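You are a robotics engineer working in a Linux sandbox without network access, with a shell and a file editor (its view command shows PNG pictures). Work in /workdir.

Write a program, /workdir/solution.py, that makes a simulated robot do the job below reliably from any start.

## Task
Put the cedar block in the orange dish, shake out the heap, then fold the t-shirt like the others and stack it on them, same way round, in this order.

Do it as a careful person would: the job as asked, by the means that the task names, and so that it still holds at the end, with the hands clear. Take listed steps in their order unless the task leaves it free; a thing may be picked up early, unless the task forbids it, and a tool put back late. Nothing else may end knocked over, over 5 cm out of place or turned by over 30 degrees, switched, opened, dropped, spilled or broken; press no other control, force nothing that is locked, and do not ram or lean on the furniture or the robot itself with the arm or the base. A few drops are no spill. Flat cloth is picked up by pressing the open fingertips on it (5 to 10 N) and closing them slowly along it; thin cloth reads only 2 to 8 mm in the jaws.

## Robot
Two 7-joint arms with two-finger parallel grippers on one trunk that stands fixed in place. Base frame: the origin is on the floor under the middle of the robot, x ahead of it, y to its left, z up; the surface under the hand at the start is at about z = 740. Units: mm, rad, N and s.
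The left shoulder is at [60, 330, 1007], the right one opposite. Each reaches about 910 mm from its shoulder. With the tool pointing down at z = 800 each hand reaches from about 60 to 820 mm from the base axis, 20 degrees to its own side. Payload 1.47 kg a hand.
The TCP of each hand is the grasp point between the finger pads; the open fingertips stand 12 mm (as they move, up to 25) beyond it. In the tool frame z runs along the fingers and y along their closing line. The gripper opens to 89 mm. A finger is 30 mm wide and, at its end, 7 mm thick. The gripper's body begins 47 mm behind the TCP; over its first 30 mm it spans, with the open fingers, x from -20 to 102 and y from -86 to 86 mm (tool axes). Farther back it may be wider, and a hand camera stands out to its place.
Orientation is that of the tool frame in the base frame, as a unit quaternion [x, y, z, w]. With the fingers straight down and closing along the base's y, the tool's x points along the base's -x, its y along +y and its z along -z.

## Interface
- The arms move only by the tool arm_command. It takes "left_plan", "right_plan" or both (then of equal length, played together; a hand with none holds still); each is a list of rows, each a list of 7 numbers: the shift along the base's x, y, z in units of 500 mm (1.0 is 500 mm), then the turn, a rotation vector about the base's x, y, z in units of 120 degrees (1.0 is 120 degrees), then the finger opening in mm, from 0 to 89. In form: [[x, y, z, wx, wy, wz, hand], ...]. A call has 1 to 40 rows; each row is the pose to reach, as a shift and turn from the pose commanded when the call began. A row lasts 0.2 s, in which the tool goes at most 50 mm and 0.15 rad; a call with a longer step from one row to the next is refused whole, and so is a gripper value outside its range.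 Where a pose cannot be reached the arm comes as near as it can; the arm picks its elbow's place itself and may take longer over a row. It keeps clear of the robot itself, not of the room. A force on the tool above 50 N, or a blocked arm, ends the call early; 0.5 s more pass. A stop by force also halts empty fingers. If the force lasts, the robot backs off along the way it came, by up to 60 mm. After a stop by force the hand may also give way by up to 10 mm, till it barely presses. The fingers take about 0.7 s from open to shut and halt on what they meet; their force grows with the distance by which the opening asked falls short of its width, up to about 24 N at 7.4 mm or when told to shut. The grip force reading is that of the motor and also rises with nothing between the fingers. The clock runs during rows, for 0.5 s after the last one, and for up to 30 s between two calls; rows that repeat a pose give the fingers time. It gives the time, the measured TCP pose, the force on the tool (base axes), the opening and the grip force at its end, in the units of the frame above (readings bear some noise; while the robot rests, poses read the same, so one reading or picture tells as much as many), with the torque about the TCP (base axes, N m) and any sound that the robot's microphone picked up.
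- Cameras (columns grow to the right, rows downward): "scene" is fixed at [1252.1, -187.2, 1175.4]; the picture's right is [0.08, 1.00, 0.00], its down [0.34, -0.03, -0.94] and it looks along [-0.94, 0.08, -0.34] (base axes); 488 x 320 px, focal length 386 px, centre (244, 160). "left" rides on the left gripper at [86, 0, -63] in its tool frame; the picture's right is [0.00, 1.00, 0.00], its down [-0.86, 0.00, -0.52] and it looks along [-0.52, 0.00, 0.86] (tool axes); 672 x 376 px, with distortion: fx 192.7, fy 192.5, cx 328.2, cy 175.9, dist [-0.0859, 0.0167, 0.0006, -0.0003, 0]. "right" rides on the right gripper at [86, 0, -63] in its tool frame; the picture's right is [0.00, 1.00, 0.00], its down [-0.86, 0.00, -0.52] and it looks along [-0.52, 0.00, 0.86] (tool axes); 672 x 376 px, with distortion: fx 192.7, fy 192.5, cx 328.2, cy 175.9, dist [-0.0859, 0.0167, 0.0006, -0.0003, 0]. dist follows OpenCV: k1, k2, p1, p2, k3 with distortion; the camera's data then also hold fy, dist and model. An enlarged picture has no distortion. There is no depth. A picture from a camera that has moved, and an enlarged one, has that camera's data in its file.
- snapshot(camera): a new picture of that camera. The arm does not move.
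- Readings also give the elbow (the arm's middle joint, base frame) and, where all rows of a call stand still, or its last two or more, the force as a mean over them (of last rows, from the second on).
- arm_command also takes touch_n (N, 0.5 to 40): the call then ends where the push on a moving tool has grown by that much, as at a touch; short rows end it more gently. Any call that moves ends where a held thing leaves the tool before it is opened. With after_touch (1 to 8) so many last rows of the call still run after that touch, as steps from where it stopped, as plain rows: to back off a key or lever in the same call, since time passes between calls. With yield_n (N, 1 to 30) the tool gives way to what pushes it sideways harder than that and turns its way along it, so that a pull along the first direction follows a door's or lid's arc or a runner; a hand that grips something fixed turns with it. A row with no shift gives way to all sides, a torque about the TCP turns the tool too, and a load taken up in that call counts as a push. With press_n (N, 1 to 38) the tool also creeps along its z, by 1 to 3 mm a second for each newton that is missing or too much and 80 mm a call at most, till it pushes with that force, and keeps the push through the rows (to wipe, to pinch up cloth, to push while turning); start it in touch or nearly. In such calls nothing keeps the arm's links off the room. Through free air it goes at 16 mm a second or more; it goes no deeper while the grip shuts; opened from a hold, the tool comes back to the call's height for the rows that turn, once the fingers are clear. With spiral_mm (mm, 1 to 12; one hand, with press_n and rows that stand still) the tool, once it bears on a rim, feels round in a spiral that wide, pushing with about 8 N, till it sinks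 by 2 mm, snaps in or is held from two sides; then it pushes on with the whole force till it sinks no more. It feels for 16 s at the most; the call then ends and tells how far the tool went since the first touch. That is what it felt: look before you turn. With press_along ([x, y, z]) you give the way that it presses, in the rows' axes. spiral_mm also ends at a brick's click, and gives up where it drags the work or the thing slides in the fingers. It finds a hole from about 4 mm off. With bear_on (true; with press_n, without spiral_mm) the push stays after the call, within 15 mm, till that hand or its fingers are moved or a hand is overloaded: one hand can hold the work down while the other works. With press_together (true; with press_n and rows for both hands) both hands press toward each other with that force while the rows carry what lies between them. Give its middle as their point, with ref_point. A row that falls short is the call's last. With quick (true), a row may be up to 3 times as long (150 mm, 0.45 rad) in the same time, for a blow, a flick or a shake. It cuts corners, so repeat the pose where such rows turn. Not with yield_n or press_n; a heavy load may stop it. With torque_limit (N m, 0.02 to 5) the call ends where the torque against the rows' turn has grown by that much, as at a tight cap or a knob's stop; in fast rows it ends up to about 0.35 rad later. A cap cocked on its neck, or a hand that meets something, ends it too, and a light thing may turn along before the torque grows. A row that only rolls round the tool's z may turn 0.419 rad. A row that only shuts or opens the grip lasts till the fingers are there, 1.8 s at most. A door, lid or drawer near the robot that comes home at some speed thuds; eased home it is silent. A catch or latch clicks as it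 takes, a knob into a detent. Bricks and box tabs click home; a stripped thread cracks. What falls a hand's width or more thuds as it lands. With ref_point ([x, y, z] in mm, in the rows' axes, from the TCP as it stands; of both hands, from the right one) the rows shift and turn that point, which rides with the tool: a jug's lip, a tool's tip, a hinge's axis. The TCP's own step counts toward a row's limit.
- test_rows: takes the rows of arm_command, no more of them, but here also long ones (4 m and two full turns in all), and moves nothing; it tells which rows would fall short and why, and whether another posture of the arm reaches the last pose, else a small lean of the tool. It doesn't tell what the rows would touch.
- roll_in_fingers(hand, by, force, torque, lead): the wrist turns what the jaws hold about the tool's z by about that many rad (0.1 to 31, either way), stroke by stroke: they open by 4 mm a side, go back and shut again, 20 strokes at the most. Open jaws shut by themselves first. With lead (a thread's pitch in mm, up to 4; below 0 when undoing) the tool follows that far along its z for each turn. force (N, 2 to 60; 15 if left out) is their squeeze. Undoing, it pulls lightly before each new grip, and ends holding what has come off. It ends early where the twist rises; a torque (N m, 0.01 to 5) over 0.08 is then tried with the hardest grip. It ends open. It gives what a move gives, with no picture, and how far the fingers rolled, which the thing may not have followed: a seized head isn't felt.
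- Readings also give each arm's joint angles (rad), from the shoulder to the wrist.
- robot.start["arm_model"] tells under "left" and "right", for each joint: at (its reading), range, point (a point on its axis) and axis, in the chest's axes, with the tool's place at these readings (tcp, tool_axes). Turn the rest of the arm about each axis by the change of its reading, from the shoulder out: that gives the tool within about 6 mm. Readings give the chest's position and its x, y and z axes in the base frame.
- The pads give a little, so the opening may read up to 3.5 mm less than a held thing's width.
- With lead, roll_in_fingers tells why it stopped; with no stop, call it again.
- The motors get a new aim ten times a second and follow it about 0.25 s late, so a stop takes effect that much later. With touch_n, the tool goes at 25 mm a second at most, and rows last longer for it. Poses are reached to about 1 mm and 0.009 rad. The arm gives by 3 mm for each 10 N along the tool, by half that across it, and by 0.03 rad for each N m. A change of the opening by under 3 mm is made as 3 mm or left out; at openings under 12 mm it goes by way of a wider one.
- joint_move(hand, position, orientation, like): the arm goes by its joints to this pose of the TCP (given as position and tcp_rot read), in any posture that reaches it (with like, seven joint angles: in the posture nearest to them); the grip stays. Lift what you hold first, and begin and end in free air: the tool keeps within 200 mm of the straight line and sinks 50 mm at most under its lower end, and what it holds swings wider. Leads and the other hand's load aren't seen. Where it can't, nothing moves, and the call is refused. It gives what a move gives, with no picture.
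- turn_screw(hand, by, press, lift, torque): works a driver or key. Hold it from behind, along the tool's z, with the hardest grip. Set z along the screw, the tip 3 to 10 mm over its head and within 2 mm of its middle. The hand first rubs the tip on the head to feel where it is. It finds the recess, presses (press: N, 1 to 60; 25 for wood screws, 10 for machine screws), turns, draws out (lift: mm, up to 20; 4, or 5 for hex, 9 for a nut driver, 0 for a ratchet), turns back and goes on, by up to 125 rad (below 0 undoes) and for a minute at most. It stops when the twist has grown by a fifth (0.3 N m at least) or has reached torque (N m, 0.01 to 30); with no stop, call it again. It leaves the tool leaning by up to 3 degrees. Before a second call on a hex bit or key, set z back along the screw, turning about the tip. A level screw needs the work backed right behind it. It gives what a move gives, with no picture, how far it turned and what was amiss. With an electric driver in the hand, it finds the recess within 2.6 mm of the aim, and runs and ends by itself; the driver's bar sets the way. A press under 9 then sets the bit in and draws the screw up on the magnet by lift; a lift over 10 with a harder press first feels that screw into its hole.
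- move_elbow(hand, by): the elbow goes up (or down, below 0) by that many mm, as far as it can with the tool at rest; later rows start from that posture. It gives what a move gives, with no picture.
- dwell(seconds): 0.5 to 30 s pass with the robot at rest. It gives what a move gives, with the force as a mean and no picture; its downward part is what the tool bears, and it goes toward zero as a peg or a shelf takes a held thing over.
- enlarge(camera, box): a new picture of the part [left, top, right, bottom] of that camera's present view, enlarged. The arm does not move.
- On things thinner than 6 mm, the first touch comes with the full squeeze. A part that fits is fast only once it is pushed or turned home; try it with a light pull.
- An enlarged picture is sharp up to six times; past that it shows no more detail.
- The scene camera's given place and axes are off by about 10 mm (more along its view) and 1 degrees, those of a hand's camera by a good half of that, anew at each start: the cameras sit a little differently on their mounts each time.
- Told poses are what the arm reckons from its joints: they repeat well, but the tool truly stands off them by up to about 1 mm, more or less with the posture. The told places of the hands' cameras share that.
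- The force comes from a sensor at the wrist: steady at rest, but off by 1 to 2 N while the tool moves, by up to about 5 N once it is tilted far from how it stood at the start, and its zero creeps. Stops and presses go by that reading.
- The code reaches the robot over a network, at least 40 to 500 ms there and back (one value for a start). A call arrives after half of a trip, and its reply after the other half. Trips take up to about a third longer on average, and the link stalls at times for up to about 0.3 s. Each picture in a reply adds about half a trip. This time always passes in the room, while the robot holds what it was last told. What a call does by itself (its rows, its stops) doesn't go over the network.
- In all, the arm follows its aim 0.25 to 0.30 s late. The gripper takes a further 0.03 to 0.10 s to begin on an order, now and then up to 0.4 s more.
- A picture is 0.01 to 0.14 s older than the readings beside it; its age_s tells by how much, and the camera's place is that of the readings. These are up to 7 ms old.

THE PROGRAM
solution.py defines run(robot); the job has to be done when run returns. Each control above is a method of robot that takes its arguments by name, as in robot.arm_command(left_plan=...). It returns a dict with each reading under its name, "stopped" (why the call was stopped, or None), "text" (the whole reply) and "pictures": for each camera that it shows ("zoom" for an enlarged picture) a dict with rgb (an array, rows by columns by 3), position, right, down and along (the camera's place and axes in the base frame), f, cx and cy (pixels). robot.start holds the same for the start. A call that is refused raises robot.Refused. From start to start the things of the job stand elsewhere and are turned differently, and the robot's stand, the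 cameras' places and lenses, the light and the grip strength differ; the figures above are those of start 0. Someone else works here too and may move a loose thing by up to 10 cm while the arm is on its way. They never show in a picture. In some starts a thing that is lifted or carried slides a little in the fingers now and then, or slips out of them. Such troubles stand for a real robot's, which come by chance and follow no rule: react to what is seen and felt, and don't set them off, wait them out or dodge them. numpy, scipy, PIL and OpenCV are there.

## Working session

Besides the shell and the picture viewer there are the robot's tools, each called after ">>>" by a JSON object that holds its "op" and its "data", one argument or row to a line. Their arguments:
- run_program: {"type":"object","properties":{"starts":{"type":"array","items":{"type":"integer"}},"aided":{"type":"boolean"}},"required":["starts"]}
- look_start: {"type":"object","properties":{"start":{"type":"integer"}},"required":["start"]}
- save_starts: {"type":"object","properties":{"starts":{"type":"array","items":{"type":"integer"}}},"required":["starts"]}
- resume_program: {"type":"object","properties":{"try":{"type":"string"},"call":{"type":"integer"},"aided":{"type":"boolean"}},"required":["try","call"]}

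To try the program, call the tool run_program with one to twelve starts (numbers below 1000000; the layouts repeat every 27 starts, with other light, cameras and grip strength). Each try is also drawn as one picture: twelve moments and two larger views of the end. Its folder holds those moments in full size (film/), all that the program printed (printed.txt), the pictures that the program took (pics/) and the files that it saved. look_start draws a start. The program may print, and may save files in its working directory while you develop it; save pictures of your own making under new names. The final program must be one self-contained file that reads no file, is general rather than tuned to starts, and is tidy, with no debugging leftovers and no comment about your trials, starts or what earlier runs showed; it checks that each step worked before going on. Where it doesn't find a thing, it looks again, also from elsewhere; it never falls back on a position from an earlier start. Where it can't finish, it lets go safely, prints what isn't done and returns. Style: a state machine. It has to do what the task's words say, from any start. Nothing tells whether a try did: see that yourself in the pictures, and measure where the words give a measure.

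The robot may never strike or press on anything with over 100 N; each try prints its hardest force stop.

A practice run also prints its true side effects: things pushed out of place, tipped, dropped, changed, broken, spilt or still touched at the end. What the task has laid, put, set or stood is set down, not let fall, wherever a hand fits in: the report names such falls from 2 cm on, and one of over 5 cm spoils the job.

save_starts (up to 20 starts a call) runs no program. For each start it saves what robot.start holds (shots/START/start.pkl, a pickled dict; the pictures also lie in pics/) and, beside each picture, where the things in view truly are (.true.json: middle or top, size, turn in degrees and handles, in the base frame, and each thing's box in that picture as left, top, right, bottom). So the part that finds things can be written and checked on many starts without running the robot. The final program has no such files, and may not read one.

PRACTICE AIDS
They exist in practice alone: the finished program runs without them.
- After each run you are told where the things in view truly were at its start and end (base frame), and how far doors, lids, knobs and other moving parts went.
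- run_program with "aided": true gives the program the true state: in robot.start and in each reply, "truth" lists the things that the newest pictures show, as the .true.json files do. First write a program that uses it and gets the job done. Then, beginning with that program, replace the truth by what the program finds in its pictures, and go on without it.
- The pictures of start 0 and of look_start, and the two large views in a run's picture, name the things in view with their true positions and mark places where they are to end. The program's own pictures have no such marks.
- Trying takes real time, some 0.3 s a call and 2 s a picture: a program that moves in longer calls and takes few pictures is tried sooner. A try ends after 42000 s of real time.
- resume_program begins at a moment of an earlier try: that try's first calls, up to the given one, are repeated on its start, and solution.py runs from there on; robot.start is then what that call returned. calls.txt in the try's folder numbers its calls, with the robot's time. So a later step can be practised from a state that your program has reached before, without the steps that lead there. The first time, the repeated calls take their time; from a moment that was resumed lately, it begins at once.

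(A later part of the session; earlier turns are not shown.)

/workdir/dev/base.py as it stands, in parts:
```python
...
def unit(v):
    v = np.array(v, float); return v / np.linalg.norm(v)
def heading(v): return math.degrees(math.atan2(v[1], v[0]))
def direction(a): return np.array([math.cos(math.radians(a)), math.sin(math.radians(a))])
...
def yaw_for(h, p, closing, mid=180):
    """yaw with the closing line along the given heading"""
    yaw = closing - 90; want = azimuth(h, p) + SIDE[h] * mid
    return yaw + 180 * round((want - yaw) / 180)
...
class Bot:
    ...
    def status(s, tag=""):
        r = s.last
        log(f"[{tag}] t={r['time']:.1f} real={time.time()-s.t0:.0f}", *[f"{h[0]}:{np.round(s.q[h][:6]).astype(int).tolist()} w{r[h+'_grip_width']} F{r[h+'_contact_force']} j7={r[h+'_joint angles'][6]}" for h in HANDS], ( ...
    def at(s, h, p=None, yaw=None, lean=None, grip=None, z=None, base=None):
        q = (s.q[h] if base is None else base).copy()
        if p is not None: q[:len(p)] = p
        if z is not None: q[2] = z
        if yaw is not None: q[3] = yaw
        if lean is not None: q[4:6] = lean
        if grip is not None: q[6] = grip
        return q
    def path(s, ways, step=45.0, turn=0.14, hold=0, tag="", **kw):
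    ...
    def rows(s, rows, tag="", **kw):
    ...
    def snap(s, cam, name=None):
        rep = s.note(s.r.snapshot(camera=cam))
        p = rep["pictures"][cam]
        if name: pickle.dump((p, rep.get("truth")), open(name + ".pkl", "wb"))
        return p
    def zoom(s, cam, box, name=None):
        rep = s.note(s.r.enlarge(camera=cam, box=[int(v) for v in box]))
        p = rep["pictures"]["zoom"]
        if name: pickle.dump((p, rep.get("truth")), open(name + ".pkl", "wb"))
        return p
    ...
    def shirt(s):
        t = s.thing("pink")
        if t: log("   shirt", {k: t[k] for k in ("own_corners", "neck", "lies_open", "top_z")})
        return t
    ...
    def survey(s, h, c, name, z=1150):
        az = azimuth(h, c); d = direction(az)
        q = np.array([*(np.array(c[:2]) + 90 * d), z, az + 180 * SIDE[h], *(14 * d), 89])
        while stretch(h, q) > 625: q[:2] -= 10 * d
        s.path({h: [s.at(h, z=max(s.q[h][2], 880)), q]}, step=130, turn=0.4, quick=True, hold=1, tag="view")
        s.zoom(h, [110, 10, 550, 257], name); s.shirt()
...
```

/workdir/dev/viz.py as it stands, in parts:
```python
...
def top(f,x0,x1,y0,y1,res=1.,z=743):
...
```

View /workdir/tmp/m.png

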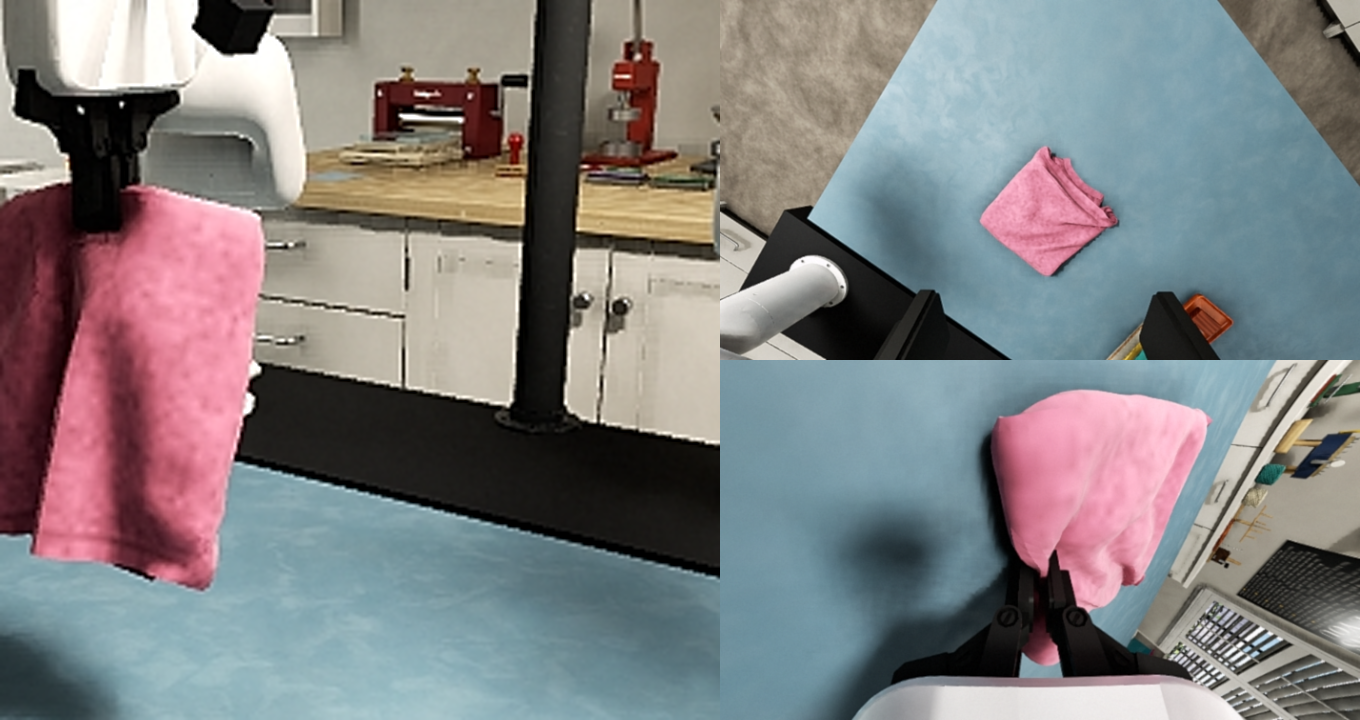

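```bash
cd /workdir; cat > dev/e9.py <<'E'
def run(robot):
    b = Bot(robot); b.status("start")
    u = unit([1, -0.03]); h = "right"
    f = np.array([415, 44]); yaw = yaw_for(h, f, heading(u), 90)
    tilt = 35; s, c = math.sin(math.radians(tilt)), math.cos(math.radians(tilt))
    def pose(x, g, dz=0): return np.array([*(f + (x + g / 2 * c) * u), 740 + (g / 2 + 7) * s + dz, yaw, *(tilt * u), g])
    b.path({h: [b.at(h, base=pose(-14, 36), z=900), pose(-14, 36, 15)]}, tag="over")
    dz = -0.6
    b.path({h: [pose(-14, 36, dz), pose(22, 36, dz)]}, step=9, tag="slide")
    b.rows({h: [pose(22, g, dz + 1.5) for g in (28, 20, 12, 6)] + [b.at(h, base=pose(22, 6, dz + 1.5), grip=0)] * 2}, "pinch")
    p = f + 22 * u
    b.path({h: [b.at(h, p + 15 * u, z=820, lean=25 * u), b.at(h, p + 80 * u, z=910, lean=10 * u), b.at(h, p + 170 * u, z=1000, lean=(0, 0))]}, step=40, turn=0.13, tag="lift")
    b.snap("scene"); t = b.shirt()
    pc = np.array([362., -433]); pu = direction(7)
    y2 = yaw - 180 + 7 - heading(u)
    b.path({h: [b.at(h, [560, -120], z=1030, yaw=(yaw + y2) / 2), b.at(h, pc + 125 * pu, z=1030, yaw=y2)]}, step=42, turn=0.13, tag="carry", hold=2)
    b.shirt(); b.snap("scene")
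    b.path({h: [b.at(h, pc + 112 * pu, z=990), b.at(h, pc + 70 * pu, z=935, lean=8 * pu), b.at(h, pc - 10 * pu, z=860, lean=20 * pu), b.at(h, pc - 62 * pu, z=812, lean=28 * pu), b.at(h, pc - 88 * pu, z=796, lean=30 * pu)]}, step=25, turn=0.13, tag="lay")
    b.zoom("scene", [60, 110, 220, 215]); b.shirt()
    e = b.q[h].copy()
    b.path({h: [b.at(h, base=e, grip=20, z=e[2] + 3), b.at(h, e[:2] - pu * 18, base=e, grip=20, z=e[2] + 6), b.at(h, e[:2] - pu * 36, base=e, grip=20, z=e[2] + 15), b.at(h, e[:2] - pu * 45, base=e, grip=20, z=e[2] + 70, lean=10 * pu)]}, step=15, turn=0.13, tag="release")
    b.survey("right", pc, "b", z=1050); b.zoom("scene", [60, 110, 220, 215])
E
cat dev/base.py dev/e9.py > solution.py; python3 - <<'E'
import json,glob
for s in range(27):
    T=json.load(open(glob.glob(f'/workdir/shots/{s}/pics/*scene.true.json')[0]))['things']
    for f in glob.glob(f'/workdir/shots/{s}/pics/*.true.json'):
        T+=json.load(open(f))['things']
    g=lambda k:([t for t in T if k in t['name'] and 'centre' in t]+[{'centre':None}])[0]
    print(s,'teal',g('teal')['centre'],g('teal').get('yaw'),'dish',g('dish')['centre'],'heap',g('pink')['centre'])
E
```

```text
0 teal [354.0, -491.0, 776.0] -98.0 dish [574.0, -469.0, 748.0] heap [627.0, 205.0, 772.0]
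1 teal [404.0, -336.0, 776.0] -78.0 dish [618.0, -353.0, 748.0] heap [612.0, 294.0, 772.0]
2 teal [467.0, -330.0, 776.0] -87.0 dish [672.0, -352.0, 748.0] heap [742.0, 318.0, 772.0]
3 teal [333.0, -358.0, 776.0] -89.0 dish [564.0, -398.0, 748.0] heap [531.0, 282.0, 772.0]
4 teal [499.0, -334.0, 776.0] -91.0 dish [710.0, -321.0, 748.0] heap [784.0, 302.0, 772.0]
5 teal [349.0, -370.0, 776.0] -94.0 dish [559.0, -321.0, 748.0] heap [547.0, 308.0, 772.0]
6 teal [399.0, -406.0, 776.0] -99.0 dish [619.0, -453.0, 748.0] heap [683.0, 228.0, 772.0]
7 teal [415.0, -331.0, 776.0] -93.0 dish [621.0, -326.0, 748.0] heap [645.0, 288.0, 772.0]
8 teal [450.0, -626.0, 776.0] -99.0 dish None heap [656.0, 68.0, 772.0]
9 teal [504.0, -380.0, 776.0] -77.0 dish None heap [809.0, 279.0, 772.0]
10 teal [401.0, -617.0, 776.0] -98.0 dish [623.0, -638.0, 748.0] heap [678.0, 28.0, 772.0]
11 teal [450.0, -279.0, 776.0] -97.0 dish None heap [741.0, 353.0, 772.0]
12 teal [419.0, -446.0, 776.0] -88.0 dish None heap [671.0, 193.0, 772.0]
13 teal [362.0, -433.0, 776.0] -83.0 dish [567.0, -404.0, 748.0] heap [567.0, 263.0, 772.0]
14 teal [500.0, -234.0, 776.0] -80.0 dish [718.0, -229.0, 748.0] heap [789.0, 447.0, 772.0]
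15 teal [399.0, -683.0, 776.0] -83.0 dish None heap [679.0, 7.0, 772.0]
16 teal [408.0, -376.0, 776.0] -87.0 dish None heap [710.0, 332.0, 772.0]
17 teal [465.0, -399.0, 776.0] -90.0 dish [664.0, -379.0, 748.0] heap [665.0, 258.0, 772.0]
18 teal [433.0, -361.0, 776.0] -89.0 dish None heap [634.0, 297.0, 772.0]
19 teal [407.0, -374.0, 776.0] -92.0 dish [620.0, -415.0, 748.0] heap [587.0, 274.0, 772.0]
20 teal [469.0, -370.0, 776.0] -87.0 dish [665.0, -330.0, 748.0] heap [637.0, 335.0, 772.0]
21 teal [436.0, -453.0, 776.0] -91.0 dish [659.0, -447.0, 748.0] heap [691.0, 184.0, 772.0]
22 teal [335.0, -16.0, 776.0] -90.0 dish [554.0, 0.0, 748.0] heap [617.0, 714.0, 772.0]
23 teal [399.0, -452.0, 776.0] -86.0 dish [623.0, -439.0, 748.0] heap [623.0, 222.0, 772.0]
24 teal [441.0, -738.0, 776.0] -93.0 dish None heap [713.0, -45.0, 772.0]
25 teal [346.0, -353.0, 776.0] -91.0 dish None heap [649.0, 265.0, 772.0]
26 teal [499.0, -238.0, 776.0] -79.0 dish None heap [757.0, 393.0, 772.0]
```

>>> {"op": "resume_program", "data": {
  "try": "010_start13",
  "call": 104,
  "aided": true
}}

```text
start 13: the program ran to its end; ended at 213 s after 14 calls; force stops 0; side effects: none; picture: runs/014_start13/film.png
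truly, at the start (base frame, mm): cedar block middle [363.0, -434.0, 796.0], turned -175.0 degrees; orange dish top [567.0, -404.0, 743.0], turned -87.0 degrees; pink daisy t-shirt middle [567.0, 263.0, 772.0], its own corners (two of the hem, then the upper outer ends) [[588.0, 186.0, 741.0], [565.0, 255.0, 741.0], [653.0, 332.0, 741.0], [504.0, 193.0, 741.0]], the middle of its top edge [572.0, 349.0, 745.0], 20% lying open; folded teal t-shirt middle [362.0, -433.0, 776.0], turned -83.0 degrees; folded yellow t-shirt middle [362.0, -426.0, 755.0], turned -86.0 degrees; shirt tray middle [359.0, -431.0, 744.0], turned -85.0 degrees; orange dish middle [567.0, -404.0, 748.0], turned -87.0 degrees
truly, at the end (base frame, mm): cedar block middle [568.0, -406.0, 754.0], turned -88.0 degrees; orange dish top [567.0, -404.0, 743.0], turned -87.0 degrees; pink daisy t-shirt middle [374.0, -432.0, 805.0], its own corners (two of the hem, then the upper outer ends) [[451.0, -367.0, 788.0], [443.0, -487.0, 788.0], [364.0, -405.0, 795.0], [411.0, -471.0, 818.0]], the middle of its top edge [472.0, -411.0, 790.0], 27% lying open; folded teal t-shirt middle [362.0, -433.0, 776.0], turned -83.0 degrees; folded yellow t-shirt middle [362.0, -426.0, 755.0], turned -86.0 degrees; shirt tray middle [359.0, -431.0, 744.0], turned -85.0 degrees; orange dish middle [567.0, -404.0, 748.0], turned -87.0 degrees
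```

```bash
cd /workdir; cat runs/014_start13/log.txt; ls runs/014_start13/pics; python3 - <<'E'
import sys; sys.path.insert(0,'dev')
from viz import *
import glob
a=top('runs/014_start13/b.pkl',200,530,-590,-280,res=0.5,z=800)
fs=sorted(glob.glob('runs/014_start13/pics/*.png'))
b=[cv2.resize(cv2.imread(f),(500,330)) for f in (fs[-4],fs[-3],fs[-1],fs[-5])]
cv2.imwrite('tmp/m.png',np.hstack([a,np.vstack(b[:2]),np.vstack(b[2:])]))
E
```

```text
[start] t=184.2 real=0 l:[380, 480, 1050, 175, 0, 0] w20.0 F[0.4, 0.3, -0.3] j7=-0.461 r:[533, 76, 1150, -140, 11, 9] w88.8 F[-0.3, 0.1, 0.2] j7=0.021 
[over] t=186.9 real=9 l:[380, 480, 1050, 175, 0, 0] w20.0 F[0.3, 0.2, -0.2] j7=-0.461 r:[416, 44, 770, -92, 35, -1] w35.2 F[-0.5, 0.5, 0.4] j7=0.539 
[slide] t=188.8 real=38 l:[380, 480, 1050, 175, 0, 0] w20.0 F[0.3, 0.2, -0.2] j7=-0.461 r:[451, 42, 754, -92, 35, -1] w35.2 F[-0.7, 0.2, 0.5] j7=0.529 
[pinch] t=195.7 real=201 l:[380, 480, 1050, 175, 0, 0] w20.0 F[0.4, 0.1, -0.3] j7=-0.461 r:[440, 43, 747, -92, 35, -1] w7.6 F[0.6, 0.2, 2.5] j7=0.583 
[lift] t=198.3 real=248 l:[380, 480, 1050, 175, 0, 0] w20.0 F[0.2, 0.2, -0.1] j7=-0.461 r:[607, 38, 998, -92, 0, 0] w6.4 F[-0.4, -0.2, -0.7] j7=-0.878 
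   shirt {'own_corners': [[615.0, -26.0, 799.0], [602.0, 106.0, 810.0], [608.0, 9.0, 941.0], [608.0, 73.0, 886.0]], 'neck': [592.0, 20.0, 795.0], 'lies_open': 0.1, 'top_z': 1019.0}
[carry] t=204.9 real=365 l:[380, 480, 1050, 175, 0, 0] w20.0 F[0.3, 0.1, -0.3] j7=-0.461 r:[486, -418, 1029, -263, 0, 0] w4.0 F[-0.3, -0.1, -0.2] j7=1.272 
   shirt {'own_corners': [[469.0, -362.0, 826.0], [464.0, -474.0, 830.0], [477.0, -389.0, 969.0], [498.0, -448.0, 914.0]], 'neck': [492.0, -394.0, 825.0], 'lies_open': 0.11, 'top_z': 1050.0}
[lay] t=209.9 real=459 l:[380, 480, 1050, 175, 0, 0] w20.0 F[0.1, 0.1, -0.3] j7=-0.461 r:[301, -440, 813, -263, 28, 3] w4.0 F[0.0, 0.1, 0.6] j7=1.431  right hand out of reach, approached as far as the arm can: row 14 (row 14: joint 4 at its end (1 is at the shoulder); short by 16.0 mm and 0.017 rad)
   shirt {'own_corners': [[450.0, -368.0, 789.0], [443.0, -487.0, 788.0], [364.0, -405.0, 794.0], [409.0, -471.0, 819.0]], 'neck': [471.0, -411.0, 791.0], 'lies_open': 0.26, 'top_z': 842.0}
[release] t=211.1 real=484 l:[380, 480, 1050, 175, 0, 0] w20.0 F[0.3, 0.3, -0.3] j7=-0.461 r:[298, -442, 816, -263, 28, 3] w20.0 F[-0.3, 0.0, 0.4] j7=1.424  right hand out of reach, approached as far as the arm can: row 2 (row 2: joint 4 at its end (1 is at the shoulder); short by 6.0 mm and 0.0 rad)
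[view] t=212.9 real=508 l:[380, 480, 1050, 175, 0, 0] w20.0 F[0.2, 0.3, -0.3] j7=-0.461 r:[447, -461, 1049, -199, 13, -5] w88.8 F[-0.3, 0.1, 0.5] j7=0.759 
   shirt {'own_corners': [[451.0, -367.0, 788.0], [443.0, -487.0, 788.0], [364.0, -405.0, 795.0], [411.0, -471.0, 818.0]], 'neck': [472.0, -411.0, 790.0], 'lies_open': 0.27, 'top_z': 838.0}
138_zoom.json
138_zoom.png
144_scene.json
144_scene.png
147_scene.json
147_scene.png
149_zoom.json
149_zoom.png
152_zoom.json
152_zoom.png
153_zoom.json
153_zoom.png
```

View /workdir/tmp/m.png

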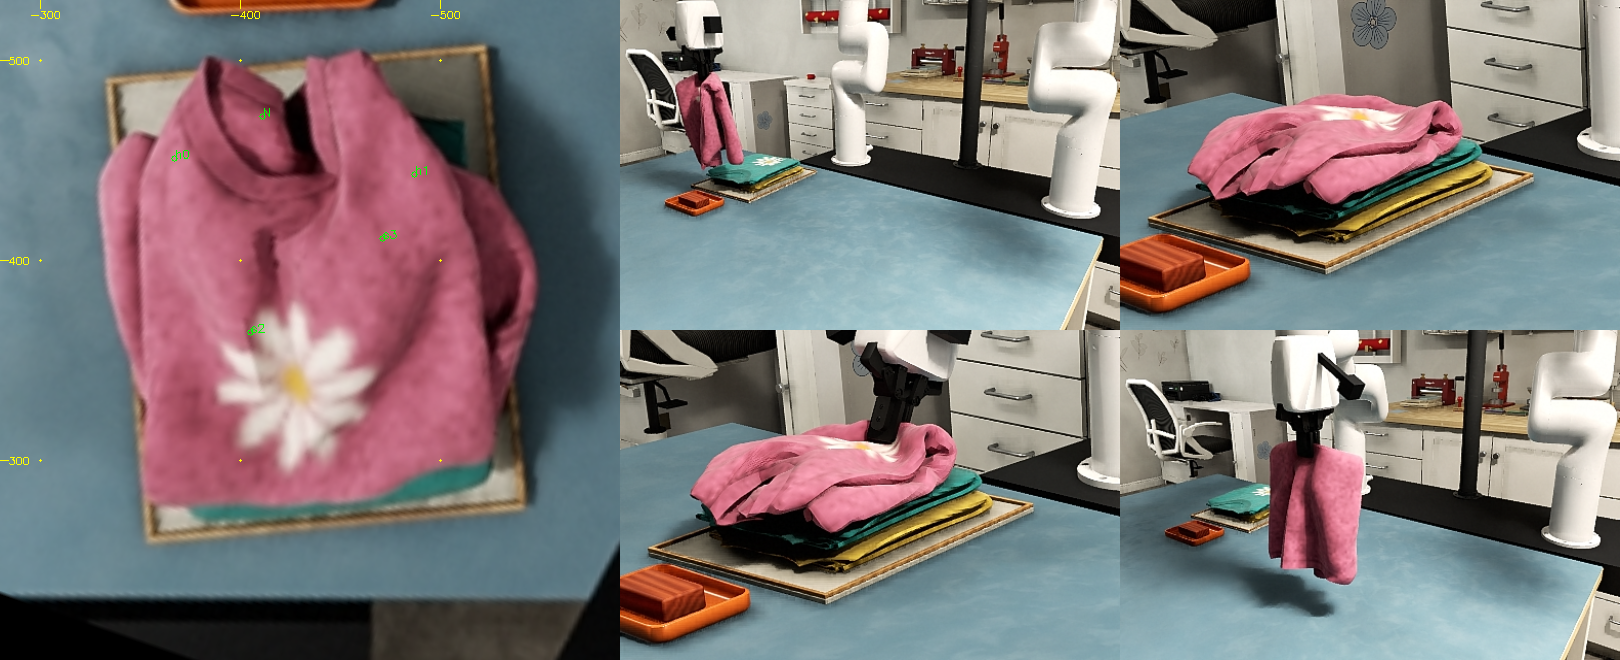

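```bash
cd /workdir; grep -h shirt runs/008_start13/log.txt runs/009_start13/log.txt runs/010_start13/log.txt; cat runs/014_start13/calls.txt | tail -16; python3 - <<'E'
import sys; sys.path.insert(0,'dev')
from viz import *
import glob
print(glob.glob('runs/009_start13/*.pkl'),glob.glob('runs/010_start13/*.pkl'))
p,T=pickle.load(open('runs/014_start13/b.pkl','rb')); print([t for t in T if 'pink' in t['name']])
ims=[top(f,150,730,-250,330,res=1.2,z=745) for f in sorted(glob.glob('runs/009_start13/*.pkl'))[:4]+['runs/010_start13/a.pkl']+sorted(glob.glob('runs/008_start13/*.pkl'))[:1]]
while len(ims)<6: ims.append(ims[0]*0)
cv2.imwrite('tmp/m.png',np.vstack([np.hstack(ims[:3]),np.hstack(ims[3:6])]))
E
```

```text
   shirt {'own_corners': [[201.0, -15.0, 744.0], [228.0, 193.0, 755.0], [502.0, 239.0, 741.0], [535.0, 106.0, 759.0]], 'neck': [624.0, 32.0, 745.0], 'lies_open': 0.69, 'top_z': 775.0}
   shirt {'own_corners': [[201.0, -15.0, 744.0], [228.0, 193.0, 755.0], [502.0, 239.0, 741.0], [535.0, 106.0, 759.0]], 'neck': [624.0, 32.0, 745.0], 'lies_open': 0.69, 'top_z': 775.0}
   shirt {'own_corners': [[201.0, -15.0, 744.0], [224.0, 135.0, 747.0], [484.0, 8.0, 752.0], [532.0, 83.0, 759.0]], 'neck': [624.0, 32.0, 744.0], 'lies_open': 0.54, 'top_z': 786.0}
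   shirt {'own_corners': [[201.0, -15.0, 744.0], [224.0, 135.0, 747.0], [484.0, 8.0, 752.0], [532.0, 83.0, 759.0]], 'neck': [624.0, 32.0, 744.0], 'lies_open': 0.54, 'top_z': 786.0}
   shirt {'own_corners': [[609.0, -53.0, 765.0], [596.0, 104.0, 759.0], [475.0, 9.0, 751.0], [526.0, 86.0, 755.0]], 'neck': [614.0, 29.0, 744.0], 'lies_open': 0.28, 'top_z': 778.0}
   shirt {'own_corners': [[622.0, -42.0, 874.0], [607.0, 85.0, 882.0], [583.0, 2.0, 1013.0], [592.0, 71.0, 955.0]], 'neck': [568.0, 14.0, 853.0], 'lies_open': 0.11, 'top_z': 1070.0}
   shirt {'own_corners': [[460.0, -362.0, 873.0], [478.0, -475.0, 876.0], [501.0, -390.0, 1014.0], [506.0, -457.0, 955.0]], 'neck': [523.0, -402.0, 852.0], 'lies_open': 0.11, 'top_z': 1072.0}
   shirt {'own_corners': [[389.0, -375.0, 788.0], [382.0, -512.0, 805.0], [271.0, -419.0, 792.0], [336.0, -482.0, 808.0]], 'neck': [427.0, -426.0, 788.0], 'lies_open': 0.26, 'top_z': 843.0}
103 184.1 s enlarge
104 184.2 s enlarge
105 186.9 s arm_command
106 188.8 s arm_command
107 195.7 s arm_command
108 198.3 s arm_command
109 198.4 s snapshot
110 203.7 s arm_command
111 204.9 s arm_command
112 205.1 s snapshot
113 209.9 s arm_command
114 210.0 s enlarge
115 211.1 s arm_command
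116 212.9 s arm_command
117 213.0 s enlarge
118 213.2 s enlarge
['runs/009_start13/d.pkl', 'runs/009_start13/c.pkl', 'runs/009_start13/a.pkl', 'runs/009_start13/b.pkl'] ['runs/010_start13/a.pkl', 'runs/010_start13/b.pkl']
[{'name': 'pink daisy t-shirt', 'centre': [374.0, -432.0, 805.0], 'corners': [[307.0, -528.0, 789.0], [501.0, -458.0, 804.0], [446.0, -332.0, 794.0], [283.0, -356.0, 802.0]], 'top_z': 838.0, 'own_corners': [[451.0, -367.0, 788.0], [443.0, -487.0, 788.0], [364.0, -405.0, 795.0], [411.0, -471.0, 818.0]], 'lies_open': 0.27, 'neck': [472.0, -411.0, 790.0]}]grep: runs/008_start13/log.txt: No such file or directory
```

View /workdir/tmp/m.png

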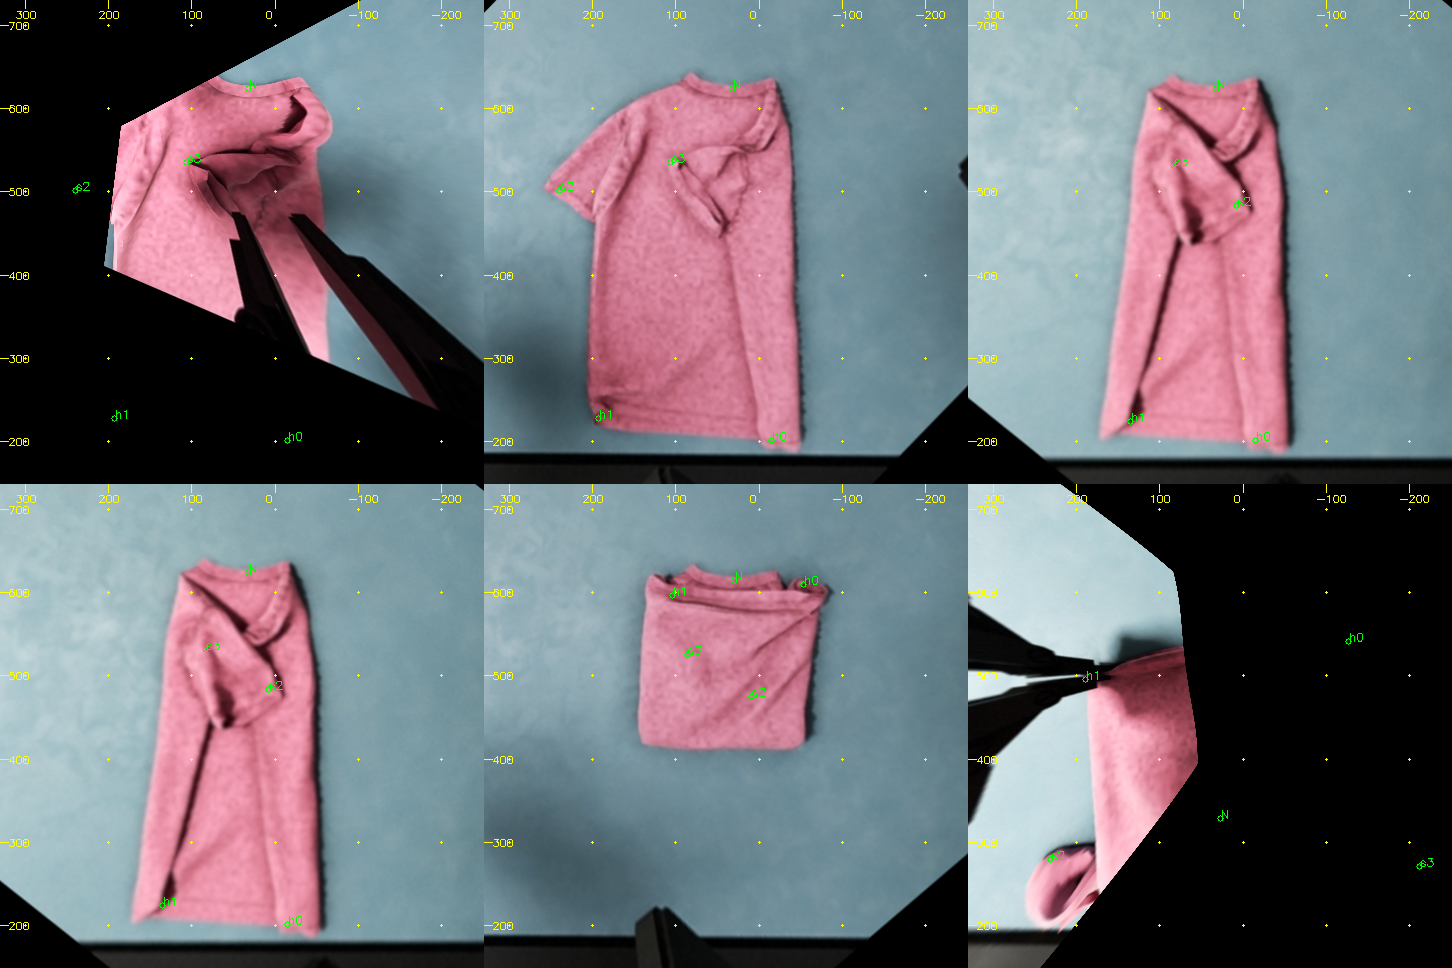

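```bash
cd /workdir; cat > dev/e10.py <<'E'
def tipback(g): return float(np.interp(g, [30, 45, 60, 75, 89], [0, 1.6, 4, 7.8, 12.9]))
def run(robot):
    b = Bot(robot); b.status("start"); h = "right"
    pu = direction(3)
    for k, p in enumerate([(455, -428), (385, -432)]):
        yaw = yaw_for(h, p, 93, 180)
        b.path({h: [np.array([*p, 860, yaw, 0, 0, 30]), np.array([*p, 815, yaw, 0, 0, 30])]}, step=42, turn=0.13, tag="over")
        b.path({h: [b.at(h, z=786)]}, step=5, touch_n=2, tag="touch")
        z = b.q[h][2]
        b.rows({h: [b.at(h, z=z - tipback(g), grip=g) for g in (38, 46, 54, 62, 70, 78, 86, 89)]}, "spread")
        b.path({h: [b.at(h, z=860)]}, step=30, tag="up")
        b.survey("right", (362, -433), f"s{k}", z=1050); b.zoom("scene", [60, 110, 220, 215])
E
cat dev/base.py dev/e10.py > solution.py
```

```text
(no output)
```

>>> {"op": "resume_program", "data": {
  "try": "014_start13",
  "call": 118,
  "aided": true
}}

```text
start 13: the program ran to its end; ended at 232 s after 14 calls; force stops 0; side effects: none; picture: runs/015_start13/film.png
truly, at the start (base frame, mm): cedar block middle [363.0, -434.0, 796.0], turned -175.0 degrees; orange dish top [567.0, -404.0, 743.0], turned -87.0 degrees; pink daisy t-shirt middle [567.0, 263.0, 772.0], its own corners (two of the hem, then the upper outer ends) [[588.0, 186.0, 741.0], [565.0, 255.0, 741.0], [653.0, 332.0, 741.0], [504.0, 193.0, 741.0]], the middle of its top edge [572.0, 349.0, 745.0], 20% lying open; folded teal t-shirt middle [362.0, -433.0, 776.0], turned -83.0 degrees; folded yellow t-shirt middle [362.0, -426.0, 755.0], turned -86.0 degrees; shirt tray middle [359.0, -431.0, 744.0], turned -85.0 degrees; orange dish middle [567.0, -404.0, 748.0], turned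 -87.0 degrees
truly, at the end (base frame, mm): cedar block middle [568.0, -406.0, 754.0], turned -88.0 degrees; orange dish top [567.0, -404.0, 743.0], turned -87.0 degrees; pink daisy t-shirt middle [376.0, -435.0, 801.0], its own corners (two of the hem, then the upper outer ends) [[454.0, -364.0, 788.0], [444.0, -492.0, 788.0], [366.0, -409.0, 792.0], [411.0, -477.0, 809.0]], the middle of its top edge [483.0, -409.0, 773.0], 27% lying open; folded teal t-shirt middle [362.0, -434.0, 776.0], turned -83.0 degrees; folded yellow t-shirt middle [362.0, -426.0, 755.0], turned -86.0 degrees; shirt tray middle [359.0, -431.0, 744.0], turned -85.0 degrees; orange dish middle [567.0, -404.0, 748.0], turned -87.0 degrees
```

```bash
cd /workdir; cat runs/015_start13/log.txt | cut -c1-40,100-260; python3 - <<'E'
import sys; sys.path.insert(0,'dev')
from viz import *
import glob
a=[top(f'runs/015_start13/s{k}.pkl',200,530,-590,-280,res=0.6,z=800) for k in (0,1)]
fs=sorted(glob.glob('runs/015_start13/pics/*.png'))
b=[cv2.resize(cv2.imread(f),(420,275)) for f in (fs[-3],fs[-1])]
cv2.imwrite('tmp/m.png',np.hstack(a+[np.vstack(b)]))
E
```

```text
[start] t=213.2 real=0 l:[380, 480, 1050, 1050, -199, 13, -5] w88.8 F[-0.3, 0.0, 0.5] j7=0.761 
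[over] t=215.3 real=15 l:[380, 480, 1050, 814, -177, 0, 0] w29.6 F[-0.3, -0.2, 0.3] j7=0.531 
[touch] t=217.3 real=59 l:[380, 480, 1059, 793, -177, 0, 0] w29.6 F[-0.3, 0.2, 1.4] j7=0.541 stopped in row 6 (right hand): the force on the tool changed by as muc
[spread] t=219.9 real=129 l:[380, 480, 1429, 780, -177, 0, 0] w88.8 F[0.0, -0.4, 1.8] j7=0.55 
[up] t=221.1 real=159 l:[380, 480, 1050, 859, -177, 0, 0] w88.8 F[-0.7, -0.1, 0.3] j7=0.501 
[view] t=222.6 real=169 l:[380, 480, 1052, 1051, -199, 13, -4] w88.8 F[-0.3, -0.1, 0.3] j7=0.742 
   shirt {'own_corners': [[454.0, -364.0411.0, -474.0, 816.0]], 'neck': [484.0, -409.0, 778.0], 'lies_open': 0.27, 'top_z': 834.0}
[over] t=224.9 real=189 l:[380, 480, 1052, 814, -177, 0, 0] w29.6 F[-0.5, -0.1, 0.9] j7=0.52 
[touch] t=226.5 real=242 l:[380, 480, 102, 803, -177, 0, 0] w29.6 F[-0.6, 0.0, 1.6] j7=0.525 stopped in row 5 (right hand): the force on the tool changed by as muc
[spread] t=228.9 real=329 l:[380, 480, 132, 791, -177, 0, 0] w88.4 F[-0.2, -0.3, 1.9] j7=0.532 
[up] t=230.2 real=364 l:[380, 480, 1050,860, -177, 0, 0] w88.4 F[-0.2, -0.2, 0.4] j7=0.494 
[view] t=231.8 real=374 l:[380, 480, 10562, 1050, -199, 13, -4] w88.4 F[-0.4, -0.1, 0.5] j7=0.733 
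   shirt {'own_corners': [[454.0, -364.0411.0, -477.0, 809.0]], 'neck': [483.0, -409.0, 773.0], 'lies_open': 0.27, 'top_z': 835.0}
```

View /workdir/tmp/m.png

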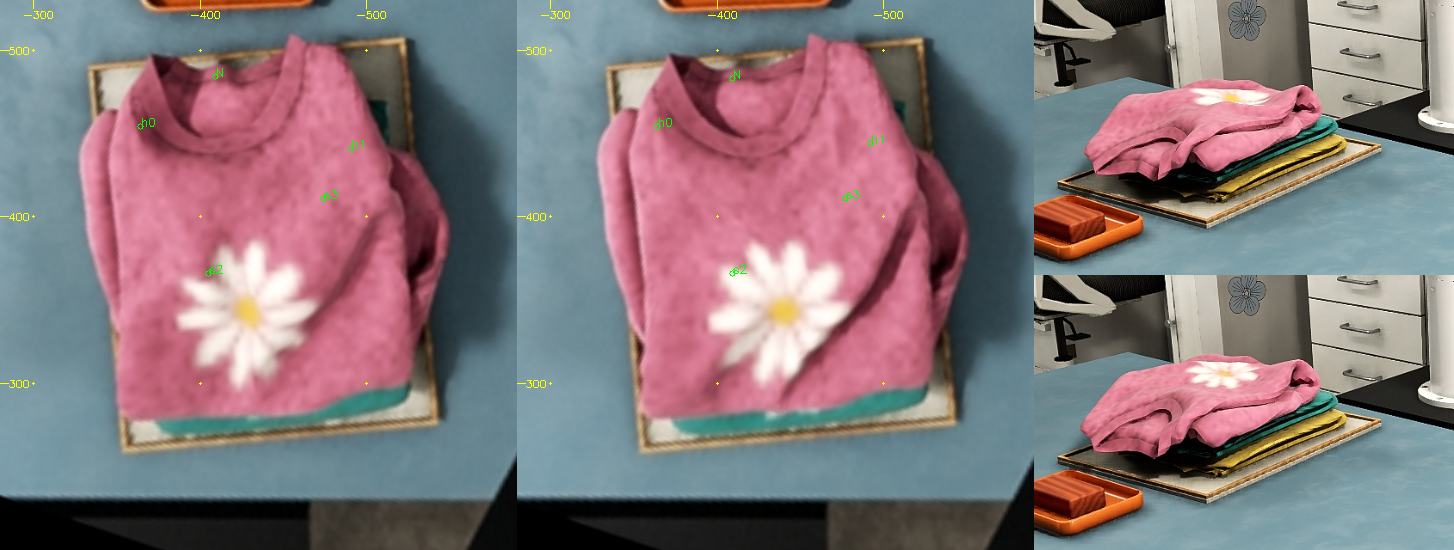

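```bash
cd /workdir; cat dev/e3.py; echo -----; cat dev/e4.py; echo -----; cat dev/e5.py; echo ----; cat dev/e6.py; ls runs/006_start13 runs/007_start13 runs/008_start13
```

```text
def run(robot):
    b = Bot(robot); b.status("start")
    t = b.thing("pink"); tray = np.array(b.thing("tray")["centre"])
    c = np.array(t["centre"][:2]); ex = unit(np.array(t["neck"][:2]) - c); ey = perp(ex)
    W = lambda u, v: c + u * ex + v * ey
    var = {627: 0, 531: 1, 567: 2, 587: 3}[min((627, 531, 567, 587), key=lambda x: abs(x - c[0]))]
    print("variant", var)
    tips = {"right": (W(-102, 76), unit(W(-4, 89) - W(-102, 76)), W(-104, 41)), "left": (W(73, -108), unit(W(37, -87) - W(73, -108)), W(111, -36))}
    G = {}
    for h, (tip, e, cuff) in tips.items():
        n = perp(e); n *= np.sign(n @ (cuff - tip))
        p, cl, g = [(tip + 22 * e + 21 * n, n, 30), (tip + 30 * e + 14 * n, e, 40), (tip + 20 * e + 8 * n, n, 40), (tip + 22 * e + 22 * n, e + n, 30)][var]
        G[h] = np.array([*p, 900, yaw_for(h, p, heading(cl), 150), 0, 0, g])
        print(h, G[h], stretch(h, G[h]))
    b.path({h: [b.at(h, base=G[h], z=950), b.at(h, base=G[h], z=880)] for h in HANDS}, tag="over")
    b.snap("left", "l0"); b.snap("right", "r0")
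    b.path({h: [b.at(h, base=G[h], z=767 if G[h][6] < 35 else 766)] for h in HANDS}, tag="down")
    rows = {h: [b.at(h, grip=g) for g in G[h][6] * np.array([1, 1, .85, .7, .55, .4, .2, 0, 0])] for h in HANDS}
    b.rows(rows, "pinch", press_n=7)
    b.snap("left", "l1"); b.snap("right", "r1")
    y0 = tray[1] + 460; x0 = tray[0] - 180
    up = {h: leaned(h, [x0 + 330, y0 + 215 * SIDE[h], 1240, yaw_for(h, (500, y0), 0, 150), 0, 0, 0], limit=600) for h in HANDS}
    for h in HANDS:
        up[h][3] = 90 + 180 * round((b.q[h][3] - 90) / 180)
        if abs(up[h][3] - azimuth(h, up[h])) < 30: up[h][3] += 180 * SIDE[h]
    mid = {h: (b.q[h] + up[h]) / 2 for h in HANDS}
    b.path({h: [b.at(h, z=820), mid[h]] for h in HANDS}, tag="lift")
    b.snap("scene", "s1"); b.shirt()
    b.path({h: [up[h]] for h in HANDS}, tag="lift")
    b.snap("scene", "s2"); b.shirt()
    if min(b.last[h + "_grip_width"] for h in HANDS) < 0.5: return
    b.path({h: [b.q[h] + [0, 70 * SIDE[h], 0, 0, 0, 0, 0]] for h in HANDS}, step=5, touch_n=3, tag="stretch")
    b.snap("scene", "s3"); b.shirt()
-----
def run(robot):
    b = Bot(robot); b.status("start")
    b.snap("left", "l0"); b.snap("right", "r0")
    q = {h: b.q[h].copy() for h in HANDS}
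    b.path({h: [q[h] + [0, -4 * SIDE[h], -180, 0, 0, 0, 0]] for h in HANDS}, tag="lower")
    b.zoom("scene", [200, 0, 440, 160], "s0"); b.shirt()
    q = {h: b.q[h].copy() for h in HANDS}
    b.rows({h: [q[h] + [dx, 0, dz, 0, 0, 0, 0] for dx, dz in [(0, 120), (0, 120), (0, 0), (0, 120), (0, 0), (0, 120), (0, 0), (0, 0)]] for h in HANDS}, "shake", quick=True)
    b.zoom("scene", [200, 0, 440, 160], "s1"); b.shirt()
    A = {h: leaned(h, b.at(h, [680, q[h][1], 1040]), limit=615) for h in HANDS}
    B = {h: b.at(h, [330, q[h][1], 800], lean=(0, 0)) for h in HANDS}
    b.path({h: [A[h], B[h], b.at(h, base=B[h], z=772) + [-60, 0, 0, 0, 0, 0, 0]] for h in HANDS}, tag="lay")
    b.snap("scene", "s2"); b.shirt()
    b.path({h: [b.at(h, grip=40)] for h in HANDS}, hold=1, tag="open")
    b.path({h: [b.at(h, z=850), b.at(h, [400, q[h][1], 1100])] for h in HANDS}, tag="up")
    b.snap("scene", "s3"); b.shirt()
    b.snap("left", "l3"); b.snap("right", "r3")
    b.note(robot.dwell(seconds=2)); b.status()
    b.note(robot.dwell(seconds=2)); b.status()
-----
def run(robot):
    b = Bot(robot); b.status("start")
    c = {"left": np.array([505., 195]), "right": np.array([548., -123])}
    e = unit(c["right"] - c["left"]); n = -perp(e)
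    print(e, n)
    G = {}
    for h in HANDS:
        p = c[h] + 17 * e * SIDE[h] + 10 * n
        G[h] = np.array([*p, 767, yaw_for(h, p, heading(n), 150), 0, 0, 40])
    b.pinch(G)
    b.snap("left", "l1"); b.snap("right", "r1")
    y0 = 40
    up = {h: leaned(h, [620, y0 + 141 * SIDE[h], 1260, 90 + 180 * round((b.q[h][3] - 90) / 180), 0, 0, 0], along=np.array([1., 0]), limit=615) for h in HANDS}
    b.path({h: [b.at(h, z=800), b.at(h, [500, up[h][1], 1020]), up[h]] for h in HANDS}, tag="lift")
    b.snap("scene", "s1"); b.shirt()
    q = {h: b.q[h].copy() for h in HANDS}
    b.rows({h: [q[h] + [dx, 0, dz, 0, 0, 0, 0] for dx, dz in [(-60, 0), (0, 0), (-60, 0), (0, 0), (0, 0)]] for h in HANDS}, "shake", quick=True)
    b.snap("scene", "s2"); b.shirt()
    A = {h: leaned(h, b.at(h, [740, q[h][1], 1200]), along=np.array([1., 0]), limit=625) for h in HANDS}
    B = {h: b.at(h, [300, q[h][1], 800], lean=(0, 0)) for h in HANDS}
    b.path({h: [A[h]] for h in HANDS}, tag="fwd")
    b.snap("scene", "s3"); b.shirt()
    b.path({h: [B[h], b.at(h, base=B[h], z=772) + [-70, 0, 0, 0, 0, 0, 0]] for h in HANDS}, tag="lay")
    b.path({h: [b.at(h, grip=45)] for h in HANDS}, tag="open")
    b.path({h: [b.at(h, z=850), b.at(h, [350, 330 * SIDE[h], 1050])] for h in HANDS}, tag="up")
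    b.snap("scene", "s4"); b.shirt()
    b.survey("left", (450, y0), "l4")
    b.path({"left": [b.at("left", [350, 400, 1100], lean=(0, 0))]})
    b.survey("right", (450, y0), "r4")
----
def run(robot):
    b = Bot(robot); b.status("start")
    top, hem = np.array([630., 28]), np.array([200., 48]); u = unit(top - hem); v = perp(u)
    b.park("left")
    c = (420, 40)
    tip, low = np.array([527., -209]), np.array([447., -162]); e = unit(low - tip); n = perp(e); n *= np.sign(n @ v)
    b.fold("right", tip + 30 * e + 9 * n, n, top - 88 * v, u)
    b.survey("right", c, "a"); b.snap("scene")
    b.fold("right", np.array([250., -96]), v, hem - 84 * v, u, rise=0.8)
    b.survey("right", c, "b"); b.snap("scene")
    b.park("right")
    tip, low = np.array([503., 258]), np.array([468., 198]); e = unit(low - tip); n = perp(e); n *= np.sign(n @ u)
    b.fold("left", np.array([507., 238]), -v, top + 88 * v, u)
    b.survey("left", c, "c"); b.snap("scene")
    b.fold("left", np.array([250., 195]), -v, hem + 84 * v, u, rise=0.8)
    b.survey("left", c, "d"); b.snap("scene")
runs/006_start13:
calls.txt
film
film.png
l0.pkl
l1.pkl
pics
printed.txt
r0.pkl
r1.pkl
s1.pkl
s2.pkl
s3.pkl
solution.py

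runs/007_start13:
calls.txt
film
film.png
l0.pkl
l3.pkl
pics
printed.txt
r0.pkl
r3.pkl
s0.pkl
s1.pkl
s2.pkl
s3.pkl
solution.py

runs/008_start13:
calls.txt
film
film.png
l1.pkl
l4.pkl
l4z.pkl
pics
printed.txt
r1.pkl
r4.pkl
r4z.pkl
s1.pkl
s2.pkl
s3.pkl
s4.pkl
solution.py
```

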